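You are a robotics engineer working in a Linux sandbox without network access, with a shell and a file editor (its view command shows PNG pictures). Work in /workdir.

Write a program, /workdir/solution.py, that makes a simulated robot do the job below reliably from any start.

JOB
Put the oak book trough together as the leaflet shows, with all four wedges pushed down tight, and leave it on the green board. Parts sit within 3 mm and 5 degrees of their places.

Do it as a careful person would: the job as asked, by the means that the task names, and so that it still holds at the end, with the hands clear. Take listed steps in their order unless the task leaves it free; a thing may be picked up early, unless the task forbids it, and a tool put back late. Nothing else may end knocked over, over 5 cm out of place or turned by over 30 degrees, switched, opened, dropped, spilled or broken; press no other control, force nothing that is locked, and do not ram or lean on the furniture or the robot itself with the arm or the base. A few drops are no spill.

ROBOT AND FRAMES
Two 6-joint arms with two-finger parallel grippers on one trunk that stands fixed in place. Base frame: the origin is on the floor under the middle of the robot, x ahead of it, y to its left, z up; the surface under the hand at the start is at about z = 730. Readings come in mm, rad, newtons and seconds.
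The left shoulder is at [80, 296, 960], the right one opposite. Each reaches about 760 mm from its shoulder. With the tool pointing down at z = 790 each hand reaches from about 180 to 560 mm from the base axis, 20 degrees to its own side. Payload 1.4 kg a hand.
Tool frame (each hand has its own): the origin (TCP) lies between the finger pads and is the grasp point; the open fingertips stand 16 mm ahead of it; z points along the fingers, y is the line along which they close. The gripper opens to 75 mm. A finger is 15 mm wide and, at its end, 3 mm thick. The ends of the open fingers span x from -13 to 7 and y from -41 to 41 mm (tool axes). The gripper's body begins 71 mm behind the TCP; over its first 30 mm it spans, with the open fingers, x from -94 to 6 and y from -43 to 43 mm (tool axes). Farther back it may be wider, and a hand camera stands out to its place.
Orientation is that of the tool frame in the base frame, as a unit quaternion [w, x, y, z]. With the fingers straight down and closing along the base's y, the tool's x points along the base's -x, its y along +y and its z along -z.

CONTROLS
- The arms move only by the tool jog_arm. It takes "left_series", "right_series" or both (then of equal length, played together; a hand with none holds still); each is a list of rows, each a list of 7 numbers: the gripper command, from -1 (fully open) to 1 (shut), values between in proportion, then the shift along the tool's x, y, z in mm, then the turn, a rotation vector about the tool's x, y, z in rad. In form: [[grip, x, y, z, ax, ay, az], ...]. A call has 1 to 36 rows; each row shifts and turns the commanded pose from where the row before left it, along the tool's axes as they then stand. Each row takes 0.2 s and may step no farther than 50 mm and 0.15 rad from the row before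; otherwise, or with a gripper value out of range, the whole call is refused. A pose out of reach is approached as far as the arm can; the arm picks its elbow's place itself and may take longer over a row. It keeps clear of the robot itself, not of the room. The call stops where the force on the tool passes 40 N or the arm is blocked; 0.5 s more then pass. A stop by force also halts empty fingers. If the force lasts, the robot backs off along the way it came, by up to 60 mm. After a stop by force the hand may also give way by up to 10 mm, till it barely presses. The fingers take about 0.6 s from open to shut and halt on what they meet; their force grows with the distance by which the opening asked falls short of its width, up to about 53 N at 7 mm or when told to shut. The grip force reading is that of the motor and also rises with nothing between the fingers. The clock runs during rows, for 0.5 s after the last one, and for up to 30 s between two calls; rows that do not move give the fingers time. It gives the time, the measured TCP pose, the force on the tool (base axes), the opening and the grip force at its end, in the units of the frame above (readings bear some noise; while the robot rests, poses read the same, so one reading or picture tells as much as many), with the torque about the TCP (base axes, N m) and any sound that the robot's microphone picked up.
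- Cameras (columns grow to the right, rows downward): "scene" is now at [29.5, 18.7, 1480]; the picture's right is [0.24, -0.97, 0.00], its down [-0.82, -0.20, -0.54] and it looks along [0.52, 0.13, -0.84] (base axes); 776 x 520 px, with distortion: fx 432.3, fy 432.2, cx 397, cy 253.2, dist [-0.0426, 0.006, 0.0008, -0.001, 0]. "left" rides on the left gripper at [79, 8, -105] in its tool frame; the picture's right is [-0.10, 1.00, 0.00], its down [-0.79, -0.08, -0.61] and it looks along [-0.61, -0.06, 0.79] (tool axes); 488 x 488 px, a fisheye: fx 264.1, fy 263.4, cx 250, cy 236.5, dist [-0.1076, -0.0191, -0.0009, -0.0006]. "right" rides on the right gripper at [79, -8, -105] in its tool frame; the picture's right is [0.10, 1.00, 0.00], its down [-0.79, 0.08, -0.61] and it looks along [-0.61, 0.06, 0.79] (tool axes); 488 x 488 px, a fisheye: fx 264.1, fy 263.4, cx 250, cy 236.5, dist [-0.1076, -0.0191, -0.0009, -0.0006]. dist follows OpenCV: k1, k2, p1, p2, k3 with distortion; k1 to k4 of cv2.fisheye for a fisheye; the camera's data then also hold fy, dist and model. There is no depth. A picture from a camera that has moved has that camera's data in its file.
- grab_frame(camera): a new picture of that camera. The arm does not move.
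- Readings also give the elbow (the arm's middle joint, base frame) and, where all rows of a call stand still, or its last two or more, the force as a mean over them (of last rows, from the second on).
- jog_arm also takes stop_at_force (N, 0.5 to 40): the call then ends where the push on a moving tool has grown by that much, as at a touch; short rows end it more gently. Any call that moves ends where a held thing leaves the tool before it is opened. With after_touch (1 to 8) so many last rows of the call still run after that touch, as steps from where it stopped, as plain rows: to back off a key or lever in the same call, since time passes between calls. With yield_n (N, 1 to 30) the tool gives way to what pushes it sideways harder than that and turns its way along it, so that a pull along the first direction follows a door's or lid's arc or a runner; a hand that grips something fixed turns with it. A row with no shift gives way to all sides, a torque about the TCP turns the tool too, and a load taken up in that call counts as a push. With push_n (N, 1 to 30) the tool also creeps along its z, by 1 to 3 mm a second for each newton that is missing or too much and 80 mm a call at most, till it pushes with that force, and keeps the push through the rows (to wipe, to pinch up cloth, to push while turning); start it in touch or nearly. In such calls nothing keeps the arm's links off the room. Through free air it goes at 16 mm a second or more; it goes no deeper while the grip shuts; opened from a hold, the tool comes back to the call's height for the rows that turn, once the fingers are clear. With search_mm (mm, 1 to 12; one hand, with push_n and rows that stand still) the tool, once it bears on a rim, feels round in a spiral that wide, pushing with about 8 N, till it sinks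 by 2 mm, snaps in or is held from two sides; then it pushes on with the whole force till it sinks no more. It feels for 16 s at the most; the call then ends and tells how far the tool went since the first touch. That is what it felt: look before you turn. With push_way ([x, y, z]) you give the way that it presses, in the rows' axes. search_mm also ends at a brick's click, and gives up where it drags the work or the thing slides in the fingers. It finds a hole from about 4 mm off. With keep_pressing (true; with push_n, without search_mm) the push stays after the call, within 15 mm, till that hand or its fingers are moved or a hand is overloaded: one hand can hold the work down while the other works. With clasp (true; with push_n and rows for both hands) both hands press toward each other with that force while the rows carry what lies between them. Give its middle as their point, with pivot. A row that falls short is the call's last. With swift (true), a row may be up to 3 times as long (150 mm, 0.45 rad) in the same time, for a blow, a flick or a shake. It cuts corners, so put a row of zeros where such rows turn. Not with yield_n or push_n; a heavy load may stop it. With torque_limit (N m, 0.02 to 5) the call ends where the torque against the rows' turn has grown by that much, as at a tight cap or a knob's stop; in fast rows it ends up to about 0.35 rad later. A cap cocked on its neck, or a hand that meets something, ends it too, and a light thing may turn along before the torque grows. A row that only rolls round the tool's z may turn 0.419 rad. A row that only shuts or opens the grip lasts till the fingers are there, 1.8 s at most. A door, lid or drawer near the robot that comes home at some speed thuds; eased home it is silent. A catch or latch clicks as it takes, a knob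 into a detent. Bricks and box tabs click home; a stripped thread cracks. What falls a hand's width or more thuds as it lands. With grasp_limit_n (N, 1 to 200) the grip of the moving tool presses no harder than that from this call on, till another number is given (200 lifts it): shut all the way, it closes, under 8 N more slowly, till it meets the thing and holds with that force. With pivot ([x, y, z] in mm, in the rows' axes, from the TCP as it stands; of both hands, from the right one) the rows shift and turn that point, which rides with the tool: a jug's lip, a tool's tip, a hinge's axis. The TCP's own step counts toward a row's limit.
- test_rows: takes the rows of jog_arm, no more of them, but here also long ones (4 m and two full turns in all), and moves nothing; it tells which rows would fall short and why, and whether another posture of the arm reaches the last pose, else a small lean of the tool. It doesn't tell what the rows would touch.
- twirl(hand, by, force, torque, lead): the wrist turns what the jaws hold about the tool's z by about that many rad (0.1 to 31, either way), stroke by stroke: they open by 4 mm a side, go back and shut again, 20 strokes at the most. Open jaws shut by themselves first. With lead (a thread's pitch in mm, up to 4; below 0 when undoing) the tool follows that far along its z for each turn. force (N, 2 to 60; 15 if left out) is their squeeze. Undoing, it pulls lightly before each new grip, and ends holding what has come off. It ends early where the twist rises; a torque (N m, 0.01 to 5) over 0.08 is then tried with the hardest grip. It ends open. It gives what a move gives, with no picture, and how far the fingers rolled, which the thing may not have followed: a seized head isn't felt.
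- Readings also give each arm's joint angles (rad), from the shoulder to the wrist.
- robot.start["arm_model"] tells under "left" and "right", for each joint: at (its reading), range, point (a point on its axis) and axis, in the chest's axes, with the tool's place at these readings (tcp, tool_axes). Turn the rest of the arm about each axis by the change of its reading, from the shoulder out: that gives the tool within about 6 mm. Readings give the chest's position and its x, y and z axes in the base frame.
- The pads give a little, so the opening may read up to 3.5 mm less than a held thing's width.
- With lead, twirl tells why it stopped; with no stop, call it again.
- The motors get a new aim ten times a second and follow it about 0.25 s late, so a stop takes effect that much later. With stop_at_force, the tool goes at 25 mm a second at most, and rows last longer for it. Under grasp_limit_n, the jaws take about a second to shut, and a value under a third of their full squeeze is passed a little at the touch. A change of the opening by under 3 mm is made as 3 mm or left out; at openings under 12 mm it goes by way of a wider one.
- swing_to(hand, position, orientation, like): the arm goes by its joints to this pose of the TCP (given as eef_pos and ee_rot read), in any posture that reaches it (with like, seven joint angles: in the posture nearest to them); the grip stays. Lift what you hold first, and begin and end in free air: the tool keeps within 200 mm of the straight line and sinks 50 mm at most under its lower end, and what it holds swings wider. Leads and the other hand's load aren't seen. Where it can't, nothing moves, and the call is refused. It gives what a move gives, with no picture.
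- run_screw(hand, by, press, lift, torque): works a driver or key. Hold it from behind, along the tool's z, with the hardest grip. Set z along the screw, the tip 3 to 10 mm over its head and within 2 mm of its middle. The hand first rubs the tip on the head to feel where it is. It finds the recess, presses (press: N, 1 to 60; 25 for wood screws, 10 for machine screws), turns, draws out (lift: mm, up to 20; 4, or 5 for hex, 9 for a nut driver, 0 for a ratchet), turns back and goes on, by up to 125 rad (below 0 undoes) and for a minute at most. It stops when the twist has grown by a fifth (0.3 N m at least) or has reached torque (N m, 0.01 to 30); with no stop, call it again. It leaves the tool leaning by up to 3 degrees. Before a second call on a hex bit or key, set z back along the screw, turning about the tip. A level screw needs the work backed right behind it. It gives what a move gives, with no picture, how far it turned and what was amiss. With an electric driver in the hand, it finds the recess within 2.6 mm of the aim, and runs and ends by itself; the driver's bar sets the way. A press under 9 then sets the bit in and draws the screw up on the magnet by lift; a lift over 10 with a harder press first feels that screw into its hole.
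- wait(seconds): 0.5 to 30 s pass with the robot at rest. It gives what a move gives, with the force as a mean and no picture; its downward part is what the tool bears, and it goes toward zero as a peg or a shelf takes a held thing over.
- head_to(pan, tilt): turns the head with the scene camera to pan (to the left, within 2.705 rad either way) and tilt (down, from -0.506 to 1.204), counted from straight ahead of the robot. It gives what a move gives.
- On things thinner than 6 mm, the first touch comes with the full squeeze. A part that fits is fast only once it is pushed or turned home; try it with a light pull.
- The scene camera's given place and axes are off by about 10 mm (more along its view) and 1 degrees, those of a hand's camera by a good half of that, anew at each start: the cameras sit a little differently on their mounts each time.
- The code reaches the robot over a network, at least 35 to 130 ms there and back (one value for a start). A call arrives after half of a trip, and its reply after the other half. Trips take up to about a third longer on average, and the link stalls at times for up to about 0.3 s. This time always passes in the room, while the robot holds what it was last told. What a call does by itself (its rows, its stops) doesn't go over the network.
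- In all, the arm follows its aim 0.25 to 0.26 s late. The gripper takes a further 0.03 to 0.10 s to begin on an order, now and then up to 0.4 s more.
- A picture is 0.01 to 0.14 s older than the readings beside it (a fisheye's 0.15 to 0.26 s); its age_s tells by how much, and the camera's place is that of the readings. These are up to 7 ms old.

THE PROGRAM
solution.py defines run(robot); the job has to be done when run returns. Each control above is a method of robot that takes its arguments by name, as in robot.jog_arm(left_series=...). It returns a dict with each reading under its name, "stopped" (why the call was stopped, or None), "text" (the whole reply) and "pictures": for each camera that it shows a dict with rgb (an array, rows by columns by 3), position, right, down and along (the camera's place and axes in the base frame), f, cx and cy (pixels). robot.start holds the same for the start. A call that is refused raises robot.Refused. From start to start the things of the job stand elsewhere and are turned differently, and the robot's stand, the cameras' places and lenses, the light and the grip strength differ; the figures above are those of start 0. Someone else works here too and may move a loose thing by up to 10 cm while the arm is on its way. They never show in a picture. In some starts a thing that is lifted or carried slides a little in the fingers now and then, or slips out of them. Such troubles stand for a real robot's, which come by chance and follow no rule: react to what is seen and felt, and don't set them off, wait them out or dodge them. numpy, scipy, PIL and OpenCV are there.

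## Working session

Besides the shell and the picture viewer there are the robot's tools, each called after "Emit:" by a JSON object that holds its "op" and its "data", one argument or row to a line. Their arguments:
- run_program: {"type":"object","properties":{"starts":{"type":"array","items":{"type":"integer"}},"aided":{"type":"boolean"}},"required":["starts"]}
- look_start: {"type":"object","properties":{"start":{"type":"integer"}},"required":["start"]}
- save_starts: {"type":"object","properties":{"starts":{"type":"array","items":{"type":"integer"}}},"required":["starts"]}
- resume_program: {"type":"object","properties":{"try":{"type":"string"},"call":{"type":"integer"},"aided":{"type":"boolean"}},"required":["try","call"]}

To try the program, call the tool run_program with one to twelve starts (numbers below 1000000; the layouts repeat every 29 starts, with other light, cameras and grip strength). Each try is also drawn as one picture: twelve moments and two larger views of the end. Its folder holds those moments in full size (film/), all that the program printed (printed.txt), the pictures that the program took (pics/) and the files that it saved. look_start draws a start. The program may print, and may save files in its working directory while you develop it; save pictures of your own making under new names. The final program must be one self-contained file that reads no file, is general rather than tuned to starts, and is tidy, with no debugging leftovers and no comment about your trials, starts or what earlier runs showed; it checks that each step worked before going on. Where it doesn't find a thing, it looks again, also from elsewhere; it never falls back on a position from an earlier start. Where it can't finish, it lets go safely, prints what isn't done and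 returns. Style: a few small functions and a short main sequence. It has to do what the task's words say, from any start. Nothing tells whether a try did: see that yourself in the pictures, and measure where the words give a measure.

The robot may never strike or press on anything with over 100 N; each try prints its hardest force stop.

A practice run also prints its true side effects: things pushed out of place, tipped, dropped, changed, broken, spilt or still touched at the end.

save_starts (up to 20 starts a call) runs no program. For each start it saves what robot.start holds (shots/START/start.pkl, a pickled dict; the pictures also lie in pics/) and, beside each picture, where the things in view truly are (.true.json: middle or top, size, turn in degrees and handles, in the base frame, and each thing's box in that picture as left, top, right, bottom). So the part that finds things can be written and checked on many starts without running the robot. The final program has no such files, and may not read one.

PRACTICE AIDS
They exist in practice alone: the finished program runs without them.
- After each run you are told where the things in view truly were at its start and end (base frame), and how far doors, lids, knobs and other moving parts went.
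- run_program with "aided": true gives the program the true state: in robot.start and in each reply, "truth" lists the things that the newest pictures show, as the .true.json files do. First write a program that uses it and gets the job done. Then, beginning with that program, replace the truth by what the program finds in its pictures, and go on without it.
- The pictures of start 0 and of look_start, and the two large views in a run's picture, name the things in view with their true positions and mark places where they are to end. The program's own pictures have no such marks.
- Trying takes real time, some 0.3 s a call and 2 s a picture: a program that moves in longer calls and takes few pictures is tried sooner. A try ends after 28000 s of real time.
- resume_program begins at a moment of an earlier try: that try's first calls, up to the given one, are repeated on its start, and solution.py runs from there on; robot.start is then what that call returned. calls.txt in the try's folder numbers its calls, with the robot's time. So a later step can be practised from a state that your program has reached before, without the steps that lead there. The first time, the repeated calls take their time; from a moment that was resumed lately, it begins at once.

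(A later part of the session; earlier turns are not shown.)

```bash
cd /workdir; cat $(ls -d runs/* | tail -1)/log.txt | cut -c1-170
```

```text
park left hand
park right hand
join shelf
  choose [   0.    -25.      9.   -104.09  104.09   37.89] 0.94 (0.0s)
take right hand shelf
  look 1 t=36 (0.3s) 0.92 r[ 14.6 -10.7   2.5  -1.9  -0.5  -0.1] s0.91/245 r0.93/137 e0.90/140
  look 2 t=40 (0.2s) 0.98 r[ 0.8 -3.1  0.3 -0.1  0.1 -0.1] s0.99/237 r0.96/113 e0.96/150
  look 3 t=44 (0.2s) 0.96 r[ 1.5  0.7  0.2 -0.   0.3  0.2] s0.97/221 r0.98/102 e0.91/129
lift right hand 25
  look 4 t=47 (0.2s) 0.97 r[-2.  -2.1 -1.8 -0.1 -0.2 -0.3] s0.99/216 r0.94/127 e0.95/111
  choose [-18.   0.  98.   0. 145.   0.] 1.00 (0.0s)
take left hand end
  look 5 t=54 (0.5s) 0.91 l[ 0.1 -9.6 -0.7 -1.1 -1.3 -0.1] s1.00/146 r0.92/12 e0.79/194
  look 6 t=59 (0.2s) 0.96 l[-3.  -2.1  1.9  0.1  0.3  0.2] s1.00/137 e0.90/189
  look 7 t=61 (0.2s) 0.99 l[-0.3 -1.6 -0.5  0.1 -0.   0. ] s1.00/136 e0.98/199
  choose [474.78 212.51 740.     0.     0.    -0.41] 0.83 (1.6s)
lift left hand 8
  look 8 t=68 (0.2s) 0.99 l[ 0.4 -0.3 -0.1  0.1  0.4 -0. ] s0.99/181 e0.99/154
  look 9 t=69 (0.2s) 0.99 l[-0.2  1.3  0.2  0.   0.1  0.2] s0.99/182 e0.99/167
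  look 10 t=72 (0.2s) 1.00 l[ 0.6  0.2  0.7 -0.1 -0.2  0.1] s1.00/185 e0.99/176
  look 11 t=72 (0.4s) 0.97 l[-0.1  0.7 -0.4 -0.1 -0.1 -0.2] r[-0.5  0.6 -0.2 -0.1 -0.4 -0.2] s0.98/394 r0.91/142 e0.97/220
slide_on shelf
  look 12 t=74 (0.5s) 0.96 l[-0.7 -0.1 -0.   0.  -0.1  0.1] r[ 1.2 -1.8  0.2  0.1  0.  -0.2] s0.95/415 r0.91/140 e0.97/223
    misfit [ 4.84 -4.73  5.47  0.75 -0.5   0.09]
  look 13 t=79 (0.4s) 0.94 l[-0.1 -0.1  0.2 -0.   0.1 -0.1] r[-1.2  0.7  0.2 -0.1 -0.   0.1] s0.95/408 r0.88/145 e0.93/228
    misfit [-1.12 -2.49 -0.01 -0.35 -0.12  0.2 ]
  look 14 t=83 (0.4s) 0.95 l[ 0.1  0.2 -0.  -0.   0.  -0.1] r[-0.2  0.2  0.1 -0.1  0.1  0. ] s0.96/407 r0.91/142 e0.94/233
    misfit [-0.33 -2.44  0.12 -0.3   0.35 -0.09]
  look 15 t=86 (0.4s) 0.95 l[-0.2  1.8  0.4  0.6 -0.1  0.6] r[ 1.3 -2.6  0.3  0.1 -0.1 -0.2] s0.95/398 r0.89/138 e0.93/232
    misfit [  5.84 -54.71   0.06  -0.98   0.05  -1.41]
  look 16 t=89 (0.4s) 0.96 l[-0.5  1.5  0.1  0.3 -0.1  0.3] r[-0.3 -0.5 -0.1 -0.1 -0.1 -0.1] s0.95/400 r0.89/140 e0.97/222
    misfit [  6.16 -54.65  -1.05  -1.2    0.09  -1.73]
  look 17 t=91 (0.4s) 0.95 l[ 0.1  0.9 -0.1  0.1 -0.1  0.1] r[-0.6 -0.1  0.  -0.   0.1 -0. ] s0.95/399 r0.88/138 e0.97/222
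    misfit [  6.5  -54.65  -1.78  -1.59   0.48  -1.8 ]
  look 18 t=94 (0.4s) 0.96 l[ 0.2 -0.2 -0.   0.   0.  -0. ] r[-1.6  3.8 -0.9  0.  -0.1  0.4] s0.97/400 r0.92/144 e0.97/216
    misfit [ -4.1  -59.21  -8.41  -0.99   0.48  -0.14]
  look 19 t=94 (0.4s) 0.96 l[ 0.1  0.1 -0.1 -0.  -0.  -0. ] r[ 0.   0.2  0.1 -0.  -0.  -0. ] s0.97/400 r0.92/142 e0.95/219
    misfit [-4.01 -2.13 -8.3  -0.99  0.51 -0.15]
  look 20 t=101 (0.4s) 0.95 l[-0.6 -0.5 -0.  -0.  -0.  -0.1] r[ 0.6 -1.   0.7  0.  -0.1 -0. ] s0.95/396 r0.89/135 e0.93/231
    misfit [ 1.13  0.82  0.69  0.66  0.08 -0.05]
  look 21 t=103 (0.4s) 0.94 l[-0.  -0.1 -0.  -0.  -0.  -0. ] r[-0.5  0.2 -0.2  0.   0.1 -0. ] s0.96/397 r0.86/138 e0.90/232
    misfit [-0.45  0.4  -0.23  0.54 -0.23  0.29]
  look 22 t=106 (0.4s) 0.96 l[-0.4  0.4  0.   0.  -0.   0. ] r[ 1.1 -2.4  0.6 -0.1 -0.1 -0.3] s0.95/398 r0.91/138 e0.97/223
    misfit [  5.71 -54.61  -0.79  -0.9    0.67  -1.14]
  look 23 t=109 (0.4s) 0.96 l[-0.3  0.3  0.2  0.1  0.   0.1] r[-0.2 -1.  -0.1  0.1  0.   0. ] s0.94/396 r0.92/137 e0.98/223
    misfit [  5.76 -54.64  -0.98  -1.     0.98  -1.44]
  look 24 t=112 (0.4s) 0.96 l[ 0.   0.5 -0.1  0.1 -0.   0.1] r[-0.2  0.1  0.1  0.   0.  -0.1] s0.95/396 r0.90/136 e0.97/220
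    misfit [  5.77 -54.64  -1.31  -1.16   0.95  -1.65]
  look 25 t=114 (0.6s) 0.97 l[-0.3 -0.3  0.1  0.  -0.  -0. ] r[-1.7  3.1 -1.   0.  -0.1  0.4] s0.98/397 r0.91/141 e0.95/220
    misfit [ -1.19 -57.59  -7.1   -0.85   0.3   -0.31]
  look 26 t=114 (0.4s) 0.97 l[-0.1  0.1 -0.  -0.  -0.  -0.1] r[-0.2  0.1  0.  -0.  -0.  -0. ] s0.98/396 r0.91/139 e0.95/218
    misfit [-1.22 -0.55 -7.08 -0.83  0.29 -0.29]
  look 27 t=121 (0.4s) 0.96 l[-0.1 -0.5  0.  -0.   0.  -0.1] r[ 0.7 -0.9  0.1  0.  -0.   0. ] s0.97/397 r0.95/137 e0.93/231
    misfit [ 0.52  3.56  0.1   0.61 -0.04  0.07]
  look 28 t=122 (0.4s) 0.96 l[ 0.1  0.  -0.1 -0.  -0.  -0. ] r[ 0.   0.2  0.1 -0.1 -0.1 -0.2] s0.97/397 r0.93/138 e0.93/230
    misfit [ 0.49  3.53  0.07  0.6  -0.07  0.08]
  look 29 t=124 (0.3s) 0.96 l[ 0.2  0.1 -0.  -0.   0.  -0. ] r[ 0.3  0.1  0.  -0.  -0.  -0.1] s0.98/397 r0.92/138 e0.92/229
    misfit [ 0.27  3.69  0.04  0.63 -0.42  0.2 ]
  look 30 t=132 (0.4s) 0.96 l[-0.  -0.5 -0.  -0.   0.  -0. ] r[-0.9  1.   0.2 -0.   0.1  0.2] s0.97/397 r0.91/137 e0.95/225
    misfit [-0.9   3.69 -0.25  0.62 -1.18  1.02]
  look 31 t=135 (0.4s) 0.96 l[-0.1 -0.1  0.  -0.   0.  -0. ] r[ 0.2 -0.2  0.1 -0.  -0.   0.1] s0.98/399 r0.95/139 e0.93/224
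    misfit [ 0.21  3.89 -0.14  0.68 -0.9   0.64]
  look 32 t=138 (0.4s) 0.97 l[ 0.2 -0.  -0.  -0.   0.  -0. ] r[ 0.7 -1.1  0.1 -0.   0.1 -0.2] s0.97/397 r0.89/136 e0.99/213
    misfit [  0.23 -45.04  -0.48  -0.46   0.39  -0.29]
  look 33 t=140 (0.5s) 0.97 l[ 0.3  0.1 -0.2 -0.  -0.  -0.1] r[-0.5  0.5 -0.1  0.1 -0.  -0. ] s0.98/402 r0.90/130 e0.98/224
    misfit [ -0.01 -22.08  -0.13  -0.15   0.03   0.05]
  look 34 t=143 (0.4s) 0.97 l[ 0.4 -0.1  0.  -0.   0.1  0. ] r[ 0.5 -0.  -0.1 -0.1  0.2 -0. ] s0.98/407 r0.90/127 e0.98/231
    misfit [ 0.3  -0.63 -0.78 -0.64  0.34 -0.2 ]
release right hand
  look 35 t=148 (0.4s) 0.94 r[ 0.2  0.4  0.9 -0.  -0.3 -0.1] s1.00/233 r0.77/128 e0.99/97
checkpoint joined t= 148.0
take right hand wedge
  look 36 t=162 (0.3s) 0.96 r[ 6.4  0.6 -1.9  0.4 -0.2  0.2] s0.94/36 r1.00/61 e0.93/182 b0.99/136 w0.87/30 w1.00/27 w1.00/26 w0.79/29
  look 37 t=166 (0.6s) 0.96 r[ 0.3  0.2 -0.3  0.  -0.  -0. ] s1.00/31 r0.98/63 e0.95/174 b0.99/144 w0.82/33 w1.00/31 w0.94/33 w0.93/29
  look 38 t=171 (0.3s) 0.95 r[ 0.1 -0.   0.4 -0.1 -0.1  0.2] s0.96/24 r0.98/64 e0.98/169 b0.91/164 w0.93/28 w0.97/34 w0.87/39 w0.94/32
lift right hand 50
  look 39 t=175 (0.3s) 0.94 r[-0.2 -0.1 -0.  -0.1 -0.1 -0.2] s0.96/50 r1.00/82 e0.90/206 b0.99/125 w0.89/28 w1.00/23 w1.00/27 w0.74/27
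checkpoint drawn t= 174.7
lay_by shelf
  choose [474.63 192.51 740.     0.     0.    -0.41] 0.82 (1.1s)
put_down left hand
  look 40 t=179 (0.2s) 0.99 l[ 1.4 -1.8  0.6 -2.7  0.5 -0.5] s1.00/223 e0.99/175
  look 41 t=182 (0.2s) 0.99 l[ 0.3  0.   0.9 -0.3 -0.3  0.1] s0.99/219 e0.99/174
  look 42 t=185 (0.2s) 0.99 l[-0.  -0.  -0.1 -0.1  0.1 -0.1] s0.98/223 e0.99/176
release left hand
  look 43 t=190 (0.2s) 0.96 l[ 1.3 -1.8  1.1 -0.   0.4 -0. ] s1.00/227 e1.00/23 e0.89/184
checkpoint laid t= 189.7
hand_over right hand left hand
  choose [ 362.37 -126.7   810.      0.      0.     -0.41] 1.00 (0.0s)
  look 44 t=196 (0.8s) 0.88 r[ 1.3 -0.2  0.   0.2  0.4  0.1] s0.96/170 r0.96/178 e0.96/52 e0.89/55 b0.32/37 w0.48/25 w0.00/24 w1.00/20 w0.93/14
take left hand wedge
  look 45 t=204 (0.3s) 0.97 l[ 4.7  1.1 -1.4 -0.3 -1.3  0.7] s0.95/22 r0.98/91 e0.95/168 b1.00/16 w0.95/65
  look 46 t=207 (0.2s) 0.95 l[ 0.1  0.9 -0.4 -0.2 -0.1 -0.1] r0.97/95 e0.92/181 b0.96/24 w0.95/85
  look 47 t=213 (0.2s) 0.95 l[-0.1  0.  -0.3  0.1  0.  -0.2] r0.98/98 e0.92/196 b0.90/30 w0.96/103
release right hand
  look 48 t=219 (0.6s) 0.91 r[-0.1  1.9 -1.5  0.2  0.4 -0.1] s0.91/111 r0.87/76 e0.81/69 e1.00/21 w0.74/31
checkpoint handed t= 218.7
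```

```bash
cd /workdir; ls; ls src dev runs; wc -l src/*; cat src/a_geom.py src/b_kit.py
```

```text
dev
pics
runs
shots
solution.py
src
start0
dev:
base0.py
base1.py
boards.pkl
build.py
calib.py
cam.py
dbg.py
exp_base.py
hooks.py
jl.py
kin.py
lib.py
mont.py
res.py

runs:
003_start4
004_start21
004_start4
005_start4
006_start4
007_start4
007_start8
008_start8
009_start4
010_start4
010_start8
011_start4
012_start4
013_start4
014_start4
015_start4
016_start4
017_start4
018_start4
019_start4
020_start4
021_start4

src:
a_geom.py
b_kit.py
c_see.py
d_kin.py
e_hand.py
f_bench.py
g_move.py
h_grip.py
i_join.py
  131 src/a_geom.py
   53 src/b_kit.py
  207 src/c_see.py
   39 src/d_kin.py
  161 src/e_hand.py
  179 src/f_bench.py
  104 src/g_move.py
  130 src/h_grip.py
  124 src/i_join.py
 1128 total
import itertools

import cv2
import numpy as np
from scipy.spatial import ConvexHull
from scipy.spatial.distance import cdist
from scipy.spatial.transform import Rotation

# ---------------------------------------------------------------- poses (4 x 4, mm)

X, Y, Z = np.eye(3)
norm = np.linalg.norm


def pose(at=(0, 0, 0), turn=(0, 0, 0)):
    """A pose from a position and a rotation vector (rad) or matrix."""
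    T = np.eye(4)
    T[:3, :3] = turn if np.ndim(turn) == 2 else Rotation.from_rotvec(turn).as_matrix()
    T[:3, 3] = at
    return T


def shift(x=0.0, y=0.0, z=0.0):
    return pose((x, y, z))


def spin(axis, degrees):
    return pose(turn=axis * np.radians(degrees))


def inv(T):
    return pose(-T[:3, :3].T @ T[:3, 3], T[:3, :3].T)


def apply(T, points):
    return np.asarray(points, float) @ T[:3, :3].T + T[:3, 3]


def rotvec(T):
    return Rotation.from_matrix(T[:3, :3]).as_rotvec()


def gap(A, B):
    """Shift and turn (base axes) that take pose A to pose B."""
    return np.r_[B[:3, 3] - A[:3, 3], rotvec(B @ inv(A))]


def moved(T, step):
    """Pose T shifted and turned about its own origin (base axes)."""
    return pose(T[:3, 3] + step[:3], pose(turn=step[3:])[:3, :3] @ T[:3, :3])


def lever(arm):
    """Turns a small motion about one point into the same motion about a point `arm` from it."""
    return np.block([[np.eye(3), np.cross(np.eye(3), arm).T], [np.zeros((3, 3)), np.eye(3)]])


def between(A, B, step):
    """Poses along the straight way from A to B, about `step` mm apart."""
    change = gap(A, B)
    count = int(max(norm(change[:3]), 300 * norm(change[3:])) / step) + 1
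    return [moved(A, change * k / count) for k in range(1, count + 1)]


def heading(T):
    return np.degrees(np.arctan2(-T[0, 1], T[1, 1]))


# ---------------------------------------------------------------- shapes


def box(xs, ys, zs):
    return np.array(list(itertools.product(xs, ys, zs)), float)


def planes(corners):
    return np.unique(ConvexHull(corners).equations.round(6), axis=0)


def span(faces, origin, rays):
    """Where the rays enter and leave a convex body, in ray lengths."""
    slope = rays @ faces[:, :3].T
    slope[np.abs(slope) < 1e-9] = 1e-9
    t = -(faces[:, :3] @ origin + faces[:, 3]) / slope
    return np.where(slope < 0, t, 0).max(1).clip(0), np.where(slope > 0, t, 1e9).min(1)


class Shape:
    """Convex solids less convex holes, with points sampled along their sharp edges."""

    def __init__(self, solids, holes=(), colour="oak", pitch=1.5):
        self.solids, self.holes = [planes(c) for c in solids], [planes(c) for c in holes]
        self.pieces, self.corners, self.colour, self.pitch = solids, np.vstack(solids), colour, pitch
        edges = [self.edges(c, 1) for c in solids] + [self.edges(c, -1) for c in holes]
        self.points, self.along, self.side_a, self.side_b = (np.vstack(e) for e in zip(*edges))

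    def contains(self, points, margin=0.0):
        def within(bodies, grow):
            return sum(((points @ f[:, :3].T + f[:, 3] < grow).all(-1) for f in bodies), np.zeros(points.shape[:-1], bool))
        return within(self.solids, margin) & ~within(self.holes, -margin)

    def distance(self, points):
        return np.min([(points @ f[:, :3].T + f[:, 3]).max(1) for f in self.solids], axis=0)

    def edges(self, corners, sign):
        """Point, direction and both face normals along the outer edges that this piece makes."""
        faces, rows = planes(corners), []
        on = np.abs(corners @ faces[:, :3].T + faces[:, 3]) < 1e-3
        for i, j in itertools.combinations(range(len(corners)), 2):
            shared = faces[on[i] & on[j], :3] * sign
            if len(shared) == 2:
                length = norm(corners[j] - corners[i])
                along, n = (corners[j] - corners[i]) / length, int(length / self.pitch)
                for k in range(n):
                    p = corners[i] + along * length * (k + 0.5) / n
                    rows += [(p, along, shared[0] * s, shared[1] * t) for s, t in ([(1, 1)] if sign > 0 else [(1, -1), (-1, 1)])]
        p, along, a, b = (np.array(c) for c in zip(*rows))
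        probes = [self.contains(p + 0.05 * (a * s + b * t)) for s, t in ((-1, -1), (1, -0.9), (-0.9, 1), (1, 1))]
        keep = probes[0] & ~probes[1] & ~probes[2] & ~probes[3]
        return p[keep], along[keep], a[keep], b[keep]

    def first_hit(self, origin, rays):
        """How far along each ray (in ray lengths) the shape begins."""
        first = np.full(len(rays), np.inf)
        holes = [span(f, origin, rays) for f in self.holes]
        for faces in self.solids:
            near, far = span(faces, origin, rays)
            for enter, leave in holes:
                near = np.where((enter <= near + 1e-4) & (leave > near) & (leave > enter), leave + 1e-4, near)
            first = np.where(near < far, np.minimum(first, near), first)
        return first


# ---------------------------------------------------------------- the kit
# Part axes, as in the finished trough: x to the back, y to the left, z up.

BOARD_Z = 740.0
SHOULDER, TIP = 110.0, 164.0
END_HALF = 9.0
SLOT_Y, SLOT_HALF = (126.2, 142.7), 4.2
MORTISE = {"shelf": (-21.0, 39.2), "rail": (45.2, 105.7)}
TENON = {"shelf": (16.0, 9.0), "rail": (9.0, 12.0)}
BODY = {"shelf": (29.0, 9.0), "rail": (9.0, 22.0)}
WEDGE_LENGTH = 64.0
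WEIGHT = {"shelf": 2.0, "rail": 1.5, "end": 1.8, "block": 1.1, "wedge": 0.05}


def bar_shape(kind):
    (w, h), (a, b) = BODY[kind], TENON[kind]
    tenons = np.vstack([box((-a, a), (1.5 - TIP, TIP - 1.5), (-b, b)), box((1.5 - a, a - 1.5), (-TIP, TIP), (1.5 - b, b - 1.5))])
    slots = [box((-SLOT_HALF, SLOT_HALF), np.multiply(SLOT_Y, s), (-b, b)) for s in (1, -1)]
    return Shape([box((-w, w), (-SHOULDER, SHOULDER), (-h, h)), tenons], slots)


def end_shape():
    faces = (-END_HALF, END_HALF)
    outline = [(x, y, z) for x, z in ((-70, 0), (70, 0), (70, 135), (0, 135), (-70, 70)) for y in faces]
    holes = [box((-40, 40), faces, (0, 11.3))]
    for kind, (x, z) in MORTISE.items():
        a, b = np.add(TENON[kind], 0.6)
        holes.append(box((x - a, x + a), faces, (z - b, z + b)))
    return Shape([np.array(outline, float)], holes)


SHAPES = {
    "board": Shape([box((-165, 165), (-380, 380), (-1, 0))], colour="green", pitch=4),
    "shelf": bar_shape("shelf"),
    "rail": bar_shape("rail"),
    "end": end_shape(),
    "block": Shape([box((-85, 85), (-22, 22), (0, 30))], colour="pale"),
    "wedge": Shape([np.vstack([box((-3.8, 3.8), (-4.8, 4.8), [0]), box((-3.8, 3.8), (-8.4, 8.4), [WEDGE_LENGTH])])], colour="dark", pitch=1),
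}


def finger_shape(sign):
    levels = [box((back, 7), (0, sign * thick), [z]) for z, back, thick in
              ((15, -6, 1.3), (-5, -22.5, 4.8), (-14, -28, 6.5), (-37, -43, 16), (-51.5, -57, 22), (-64, -57, 22))]
    return Shape([np.vstack(pair) for pair in zip(levels, levels[1:])], colour="grey")


FINGERS = {sign: finger_shape(sign) for sign in (1, -1)}
PALM = Shape([box((-94, 6), (-43, 43), (-101, -65))], pitch=10)
FINGER_POINTS = np.vstack([box(np.linspace(back, 7, int(-back / 12) + 2), (0, thick), [z]) for z, back, thick in
                           ((16, -7, 3), (6, -15, 4), (-5, -24, 5), (-15, -33, 7), (-26, -44, 12), (-38, -58, 17), (-52, -98, 22))])
```

```bash
cd /workdir; cat src/c_see.py src/d_kin.py src/e_hand.py
```

```text
# ---------------------------------------------------------------- seeing

COARSE, FINE = (36, 24), (16, 10, 6, 4, 2.5, 2)


class Thing:
    """Something with a pose: a part, a hand or a camera. It moves with its parent."""

    def __init__(self, name, T, shape=None, parent=None):
        self.name, self.T, self.shape = name, T, shape
        self.parent, self.children = None, []
        self.found, self.in_view = 0.0, 0
        self.attach(parent, 0, 0)

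    def attach(self, parent, mm, degrees, frame=None):
        """From now on it rides on the parent, and may stray by so much along and about the frame's axes."""
        if self.parent:
            self.parent.children.remove(self)
        if parent:
            parent.children.append(self)
        self.parent, self.slack = parent, np.r_[np.ones(3) * mm, np.ones(3) * np.radians(degrees)]
        self.pivot = np.eye(4) if frame is None else inv(self.T) @ frame

    def rest(self):
        self.attach(None, (1.5, 1.5, 0), (0, 0, 1), pose(self.at))

    def freedom(self, scale=1.0):
        frame = self.T @ self.pivot
        return lever(self.at - frame[:3, 3]) @ np.kron(np.eye(2), frame[:3, :3]) * self.slack * scale

    def place(self, T):
        motion = T @ inv(self.T)
        for child in self.children:
            child.place(motion @ child.T)
        self.T = pose(T[:3, 3], rotvec(T))

    def lineage(self):
        return [self] + (self.parent.lineage() if self.parent else [])

    def family(self):
        return [self] + [t for child in self.children for t in child.family()]

    @property
    def at(self):
        return self.T[:3, 3]


def camera_pose(picture):
    T = pose(picture["position"], np.column_stack([picture[k] for k in ("right", "down", "along")]))
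    return pose(T[:3, 3], rotvec(T))


class View:
    """A picture with its camera."""

    def __init__(self, picture, camera):
        self.lens, self.camera = picture, camera
        self.fisheye = picture["model"] == "fisheye"
        self.rgb = cv2.GaussianBlur(picture["rgb"].astype(np.float32), (0, 0), 0.6)
        if self.fisheye:
            grey = np.median(self.rgb[400:470, 215:285].reshape(-1, 3), axis=0) + 6
            self.rgb *= np.float32(grey[1] / grey) ** 0.8

    def project(self, points):
        """Pixels of base-frame points, and whether they fall inside the picture."""
        x, y, z = np.moveaxis(apply(inv(self.camera.T), points), -1, 0)
        k, lens = self.lens["dist"], self.lens
        r = np.hypot(x, y) + 1e-9
        angle = np.arctan2(r, z)
        if self.fisheye:
            scale = angle * np.polyval([k[3], k[2], k[1], k[0], 1], angle ** 2) / r
            u, v = x * scale, y * scale
        else:
            x, y = x / np.maximum(z, 1), y / np.maximum(z, 1)
            r2 = x * x + y * y
            scale = np.polyval([k[4], k[1], k[0], 1], r2)
            u = x * scale + 2 * k[2] * x * y + k[3] * (r2 + 2 * x * x)
            v = y * scale + 2 * k[3] * x * y + k[2] * (r2 + 2 * y * y)
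        u, v = lens["cx"] + lens["f"] * u, lens["cy"] + lens["fy"] * v
        rows, columns = self.rgb.shape[:2]
        inside = (angle < 1.03) & (u > 4) & (v > 4) & (u < columns - 5) & (v < rows - 5)
        return np.stack([u, v], -1), inside

    def sample(self, pixels):
        flat = pixels.reshape(len(pixels), -1, 2).astype(np.float32)
        return cv2.remap(self.rgb, flat, None, cv2.INTER_CUBIC, borderMode=cv2.BORDER_REPLICATE).reshape(pixels.shape[:-1] + (3,)).clip(0)


def likeness(rgb, colour):
    """0 to 1: how well pixels go with a material."""
    red, green, blue = np.moveaxis(np.log(rgb + 6), -1, 0)

    def above(value, level, width):
        return 0.5 + 0.5 * np.tanh((value - level) / width)
    if colour == "green":
        return above(green - red, 0.07, 0.07)
    if colour == "oak":
        return above(red - green, 0.0, 0.07) * above(red - blue, 0.3, 0.15)
    if colour == "pale":
        return above(red - green, -0.04, 0.05) * above(red, 4.2, 0.3)
    if colour == "dark":
        return above(red - green, 0.1, 0.1) * above(-green, -4.5, 0.3)
    return above(-np.abs(red - blue), -0.3, 0.1) * above(-np.abs(red - green), -0.17, 0.06) * above(-green, -4.7, 0.3)


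def visible_edges(view, thing, blockers):
    """Indices of the thing's edge points that the camera sees, and which of them lie on its outline."""
    shape, eye = thing.shape, apply(inv(thing.T), view.camera.at)
    to_eye = eye - shape.points
    distance = norm(to_eye, axis=1)
    a, b = ((side * to_eye).sum(1) / distance for side in (shape.side_a, shape.side_b))
    outline = (np.maximum(a, b) > 0.02) & (np.minimum(a, b) <= 0.02)
    crease = (np.minimum(a, b) > 0.2) & ((shape.side_a * shape.side_b).sum(1) < 0.5)
    points = apply(thing.T, shape.points)
    length = shape.pitch * view.lens["f"] / distance * norm(np.cross(shape.along, to_eye), axis=1) / distance
    spaced = np.diff(np.floor(np.cumsum(length) / 3), prepend=-1) > 0
    index = np.flatnonzero((outline | crease) & spaced & view.project(points)[1])
    for T, blocker in blockers:
        local = inv(T)
        origin = apply(local, view.camera.at)
        index = index[blocker.first_hit(origin, apply(local, points[index]) - origin) > 1 - 0.6 / distance[index]]
    return index, outline[index]


def match_edges(view, thing, index, outline, reach):
    """For each edge point: where it is, its miss in pixels, the miss's change per mm, and a weight."""
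    shape, R = thing.shape, thing.T[:3, :3]
    points = apply(thing.T, shape.points[index])
    pixels = view.project(points)[0]
    rate = np.stack([view.project(points + 0.1 * axis)[0] - pixels for axis in (X, Y, Z)], -1) / 0.1
    along = np.einsum("nij,nj->ni", rate, shape.along[index] @ R.T)
    along /= norm(along, axis=1, keepdims=True) + 1e-9
    out = along[:, ::-1] * [1, -1]
    bulge = np.einsum("nij,nj->ni", rate, (shape.side_a[index] + shape.side_b[index]) @ R.T)
    out *= np.where((out * bulge).sum(1) < 0, -1, 1)[:, None]
    steps = np.arange(-reach - 2, reach + 2.1, 0.5)
    line = pixels[:, None] + steps[:, None] * out[:, None]
    profile = sum(view.sample(line + s * along[:, None]) for s in (-1.2, 0, 1.2)) / 3
    slope = norm(profile[:, 5:-3] - profile[:, 3:-5], axis=2)
    like = likeness(profile, shape.colour)
    inner, outer = like[:, :-8], like[:, 8:]
    fits = np.where(outline[:, None], inner * (1 - 0.8 * outer), 0.3 * np.minimum(inner, outer))
    contrast = slope / (norm(profile[:, 4:-4], axis=2) + 30)
    peak = np.zeros(slope.shape, bool)
    peak[:, 1:-1] = (slope[:, 1:-1] >= slope[:, :-2]) & (slope[:, 1:-1] > slope[:, 2:])
    quality = peak * fits * np.clip((contrast - 0.02) / 0.08, 0, 1)
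    best = (quality * np.sqrt(contrast) * np.exp(-0.5 * (steps[4:-4] / (0.7 * reach)) ** 2)).argmax(1).clip(1, slope.shape[1] - 2)
    n = np.arange(len(best))
    left, mid, right = slope[n, best - 1], slope[n, best], slope[n, best + 1]
    miss = steps[4:-4][best] + 0.25 * (left - right) / np.minimum(left - 2 * mid + right, -1e-6)
    return points, miss.clip(-reach, reach), np.einsum("ni,nij->nj", out, rate), quality[n, best]


def edge_misses(views, things, freedom, blockers, reach):
    """The edge points' misses, how the free motions change them, their weights, and a count of hits for each thing."""
    solid = [(t.T, t.shape) for t in [*things, *blockers]]
    rows, misses, weights, tally = [np.zeros((0, 6 * len(freedom)))], [[]], [[]], {t: np.zeros(2) for t in things}
    for view, thing in itertools.product(views, things):
        index, outline = visible_edges(view, thing, solid)
        if len(index):
            points, miss, rate, weight = match_edges(view, thing, index, outline, reach)
            tally[thing] += ((weight > 0.05) & (np.abs(miss) < 1.3) & outline).sum(), outline.sum()
            signs = {f: (f in thing.lineage()) - (f in view.camera.lineage()) for f in freedom}
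            rows.append(np.hstack([s * np.hstack([rate, np.cross(points - f.at, rate)]) @ freedom[f] for f, s in signs.items()]))
            misses.append(miss)
            weights.append(weight)
    return np.vstack(rows), np.concatenate(misses), np.concatenate(weights), tally


def fit(views, things, freedom, blockers=(), reaches=FINE):
    """Moves the things in `freedom` till the edges agree with the pictures.

    Notes on each thing how much of its outline is in view and what share of that was found; gives the share over all."""
    free = list(freedom)
    total = np.zeros(6 * len(free))
    for reach in reaches:
        for _ in range(4):
            J, miss, weight, tally = edge_misses(views, things, freedom, blockers, reach)
            step = np.zeros(len(total))
            for scale in reach * np.array([0.8, 0.5, 0.35, 0.25]):
                w = weight / (1 + ((miss - J @ step) / scale) ** 2) ** 2 / (reach / 2) ** 2
                step = np.linalg.solve(J.T @ (J * w[:, None]) + np.eye(len(step)), J.T @ (w * miss) - total)
            total += step
            for f, change in zip(free, step.reshape(-1, 6)):
                f.place(moved(f.T, freedom[f] @ change))
            if np.abs(J @ step).max(initial=0) < reach / 4:
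                break
    for thing, (found, seen) in tally.items():
        thing.found, thing.in_view = found / max(seen, 1), seen
    found, seen = sum(tally.values())
    return found / max(seen, 1)


def best_fit(views, things, thing, seeds, scale, blockers, enough=0.85):
    """Fits one thing from several first guesses and keeps the best."""
    results = []
    for seed in seeds:
        thing.place(seed)
        fit(views, things, {thing: thing.freedom(scale)}, blockers, COARSE)
        results.append((fit(views, things, {thing: thing.freedom(scale)}, blockers), thing.T))
        if results[-1][0] > enough:
            break
    share, T = max(results, key=lambda r: r[0])
    thing.place(T)
    return share


# ---------------------------------------------------------------- the arms' geometry

SIDES = {"left": 1, "right": -1}
JOINTS = [0, 1, 3, 4, 5, 6]
LOW, HIGH = np.array([-2.58, -1.53, 0.035, -1.53, 0.035, -2.05]), np.array([3.01, 2.05, 3.05, 1.53, 3.1, 2.05])
UPPER_ARM, FOREARM, CRANK, WRIST = 264.0, np.hypot(60, 245), np.arctan2(60, 245), 74.0
WRIST_TO_TCP = np.array([44.0, 0.0, 166.3])


def tool(yaw=0.0, pitch=0.0):
    """Fingers down and closing along y; then swung forward by pitch and round by yaw (degrees)."""
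    return spin(Z, yaw) @ spin(Y, 180 - pitch)


def links(side, q):
    """Poses of the elbow, the forearm's end, the wrist and the tool."""
    s = SIDES[side]
    elbow = pose((60, 300 * s, 960), -s * q[0] * Z) @ pose((20, 0, 0), q[1] * Y) @ shift(z=UPPER_ARM)
    forearm = elbow @ pose(turn=(q[2] - CRANK) * Y) @ shift(z=FOREARM)
    wrist = forearm @ pose(turn=(q[3] + CRANK) * Y) @ pose((0, 0, WRIST), s * (np.pi / 2 - q[4]) * X)
    return elbow, forearm, wrist, wrist @ pose(turn=-s * q[5] * Z) @ pose(WRIST_TO_TCP)


def joints_for(side, T):
    """Joint angles for a tool pose, and how far they stay from the arm's limits (below 0: out of reach)."""
    s = SIDES[side]
    x, y, z = apply(T, -WRIST_TO_TCP) - (60, 300 * s, 960)
    azimuth = np.arctan2(y, x)
    R = pose(turn=-azimuth * Z)[:3, :3] @ T[:3, :3]
    pitch = np.arctan2(R[0, 2], R[2, 2]) % (2 * np.pi)
    ahead, up = np.hypot(x, y) - 20 - WRIST * np.sin(pitch), z - WRIST * np.cos(pitch)
    stretch = (ahead ** 2 + up ** 2 - UPPER_ARM ** 2 - FOREARM ** 2) / (2 * UPPER_ARM * FOREARM)
    bend = np.arccos(np.clip(stretch, -1, 1))
    shoulder = np.arctan2(ahead, up) - np.arctan2(FOREARM * np.sin(bend), UPPER_ARM + FOREARM * np.cos(bend))
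    q = np.array([-s * azimuth, shoulder, bend + CRANK, pitch - shoulder - bend - CRANK,
                  np.arccos(-s * R[1, 2]), -s * np.arctan2(R[1, 0], R[1, 1])])
    return q, min((q - LOW).min(), (HIGH - q).min(), 0.98 - stretch)


# ---------------------------------------------------------------- the hands

FRICTION = np.array([7, 23, 18, 10, 14, 9]) * 1e-3
JITTER = np.array([1.2, 3, 3.5, 1.7, 1.3, 1.5]) * 1e-3
STIFFNESS = np.array([80, 80, 80, 10, 10, 10]) * 1e3
SUBSETS = [np.flatnonzero(s) for s in itertools.product((0, 1), repeat=6)][1:]


class Trouble(Exception):
    """A step did not go as it should."""


def read_pose(reply, side):
    w, x, y, z = reply[side + "_ee_rot"]
    return pose(reply[side + "_eef_pos"], Rotation.from_quat([x, y, z, w]).as_matrix())


class Hand(Thing):
    """An arm with its gripper and camera. Its pose is the true one, as far as the pictures have shown it."""

    def __init__(self, robot, side):
        super().__init__(side + " hand", read_pose(robot.start, side))
        self.robot, self.side, self.sign = robot, side, SIDES[side]
        self.attach(None, 6, 2)
        self.camera = Thing(side, camera_pose(robot.start["pictures"][side]))
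        self.camera.attach(self, 4.5, 0.5)
        self.fingers = {s: Thing("finger", self.T, FINGERS[s], self) for s in (1, -1)}
        self.palm = Thing("palm", self.T, PALM, self)
        self.aim, self.grip, self.load, self.standing = self.T, -1.0, None, False
        self.lead = np.array([FRICTION, FRICTION]) * 1.15
        self.bias, self.base, self.offsets = np.zeros(12), np.eye(4), np.zeros(6)
        self.doubt = np.diag(np.r_[[0.04] * 6, [12] * 3, [0.03] * 3]) ** 2
        self.update(robot.start)

    def update(self, reply):
        self.reply, self.opening = reply, reply[self.side + "_opening"]
        self.q = joints_for(self.side, read_pose(reply, self.side))[0]
        self.place(self.pose_at(self.q))
        for s, finger in self.fingers.items():
            finger.place(self.T @ shift(y=s * self.opening / 2))

    def pose_at(self, q):
        return self.base @ links(self.side, q + self.offsets)[-1]

    def joints(self, T):
        q, stretch = joints_for(self.side, inv(self.base) @ T)
        q = q - self.offsets
        return q, min(stretch, joints_for(self.side, links(self.side, q)[-1])[1])

    def jacobian(self, point, q):
        T = self.pose_at(q)
        return lever(point - T[:3, 3]) @ np.column_stack([gap(T, self.pose_at(q + 1e-4 * e)) / 1e-4 for e in np.eye(6)])

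    def learn(self, unloaded):
        """Takes in a measured pose: the arm's joint offsets and the lie of its base follow from it."""
        foot = shift(60, 300 * self.sign, 900)
        if unloaded:
            miss = gap(self.base @ links(self.side, self.q + self.bias[:6])[-1], self.T)
            H = np.hstack([self.jacobian(self.at, self.q), lever(self.at - foot[:3, 3])])
            gain = self.doubt @ H.T @ np.linalg.inv(H @ self.doubt @ H.T + np.diag([4.0] * 3 + [0.016] * 3) ** 2)
            self.bias += gain @ miss
            self.doubt -= gain @ H @ self.doubt
            self.base = moved(foot, self.bias[6:]) @ inv(foot)
        self.offsets = joints_for(self.side, inv(self.base) @ self.T)[0] - self.q

    def play(self, path):
        """Sends joint angles as rows, one every 0.2 s."""
        rows = []
        for q in path:
            for T in between(self.aim, links(self.side, q)[-1], 42):
                step, self.aim = inv(self.aim) @ T, T
                rows.append([self.grip, *step[:3, 3].tolist(), *rotvec(step).tolist()])
        for k in range(0, len(rows), 36):
            self.update(self.robot.jog_arm(**{self.side + "_series": rows[k:k + 36]}))
            why = self.reply["stopped"]
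            if why:
                self.relax()
                raise Trouble(f"the {self.name} was stopped: {why}")

    def relax(self):
        """Makes the arm's aim the pose where it stands."""
        self.aim = read_pose(self.reply, self.side)
        self.update(self.robot.swing_to(hand=self.side, position=self.reply[self.side + "_eef_pos"], orientation=self.reply[self.side + "_ee_rot"]))

    def droop(self, q):
        """How far the aim has to lie from these joint angles to bear the load; where it stands on the board, only to keep it upright."""
        if not self.load:
            return np.zeros(6)
        T = self.pose_at(q)
        loads = [(apply(T @ inv(self.T) @ p.T, p.shape.corners.mean(0)), WEIGHT[p.name]) for p in self.load.family()]
        if self.standing:
            loads.append(((T @ inv(self.T) @ self.load.T)[:3, 3], -1 - sum(w for _, w in loads)))
        J = self.jacobian(T[:3, 3], q)
        return sum(weight * (lever(point - T[:3, 3]) @ J)[2] for point, weight in loads) / STIFFNESS

    def sag(self, q):
        return (self.lead[0] - self.lead[1]) * 0.35 + self.droop(q)

    def follow(self, path):
        """Goes through joint angles, leading each joint by its friction, and rests at the last."""
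        steps = np.diff([self.q] + list(path), axis=0)
        rows = [q + self.sag(q) + 0.8 * FRICTION * np.tanh(step / 0.002) for q, step in zip(path, steps)]
        self.play(rows + [rows[-1], path[-1] + self.sag(path[-1])])

    def glide(self, T, step=12):
        self.follow([self.joints(P)[0] for P in between(self.T, T, step)])

    def nudge(self, T, point, weights):
        """One short pulse toward a nearby pose, on the joints that do it most surely. Gives whether it moved any."""
        J = weights @ self.jacobian(point, self.q)
        miss = weights @ lever(point - self.at) @ gap(self.T, T)
        doubt = 0.1 * np.sum(J ** 2, axis=0)
        options = [(miss @ miss, np.zeros(6))]
        for some in SUBSETS:
            step, part = np.zeros(6), J[:, some]
            step[some] = np.linalg.solve(part.T @ part + np.diag(doubt[some]), part.T @ miss)
            options.append((np.sum((J @ step - miss) ** 2) + doubt @ step ** 2 + np.sum((part * JITTER[some]) ** 2), step))
        step = min(options, key=lambda o: o[0])[1] * 1.1
        if not step.any():
            return False
        way, before = np.sign(step), self.q
        used = ((way < 0).astype(int), np.arange(6))
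        pulse = self.droop(before) + way * self.lead[used] + step + step.clip(-0.008, 0.008)
        self.play([before + np.where(way == 0, self.sag(before), pulse), before + step + self.sag(before)])
        made = (self.q - before) * way
        short = 0.7 * (np.abs(step) - made)
        self.lead[used] += np.abs(way) * np.where(made < 0.001, np.maximum(short, 0.002), short).clip(-0.008, 0.008)
        self.lead = self.lead.clip(0.3 * FRICTION, 2.5 * FRICTION)
        return True

    def settle(self, T, within=1.0, point=None, axis=None, turn=50, tries=8):
        """Nudges till the point that rides with the tool is within so many mm of where pose T has it.

        A miss along the given axis counts little; a turn of one radian counts as `turn` mm."""
        tip = apply(inv(self.T), self.at if point is None else point)
        weights = np.diag([1.0] * 3 + [turn] * 3)
        if axis is not None:
            weights[:3, :3] -= 0.7 * np.outer(axis, axis)
        for _ in range(tries):
            point = apply(self.T, tip)
            if norm(weights @ lever(point - self.at) @ gap(self.T, T)) < within or not self.nudge(T, point, weights):
                break

    def set_opening(self, mm):
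        self.grip = float(np.clip(1 - mm / 37.5, -1, 1))
        self.update(self.robot.jog_arm(**{self.side + "_series": [[self.grip, 0, 0, 0, 0, 0, 0]] * 3}))

    def balls(self, T, opening):
        """Centres and radii of balls that stand for the gripper, camera, wrist and forearm at a tool pose."""
        elbow, forearm, wrist, _ = (self.base @ P for P in links(self.side, joints_for(self.side, inv(self.base) @ T)[0]))
        camera = apply(inv(self.T), self.camera.at)
        fingers = FINGER_POINTS + [0, opening / 2, 0]
        half = max(43, opening / 2 + 22) - 12
        palm = box(np.linspace(-85, -5, 5), np.linspace(-half, half, 5), (-76, -90))
        groups = [(apply(T, np.vstack([fingers, fingers * [1, -1, 1]])), 0), (apply(T, palm), 13),
                  (apply(T, box([-44], [0], (-115, -140))), 32), (apply(T, [camera - (0, 0, 6)]), 19),
                  (apply(T, np.linspace(camera, (-15, 0, -125), 6)), 6), ([wrist[:3, 3]], 44),
                  (np.linspace(forearm[:3, 3], elbow[:3, 3], 6), 42)]
        return np.vstack([g for g, _ in groups]), np.concatenate([np.full(len(g), r) for g, r in groups])
```

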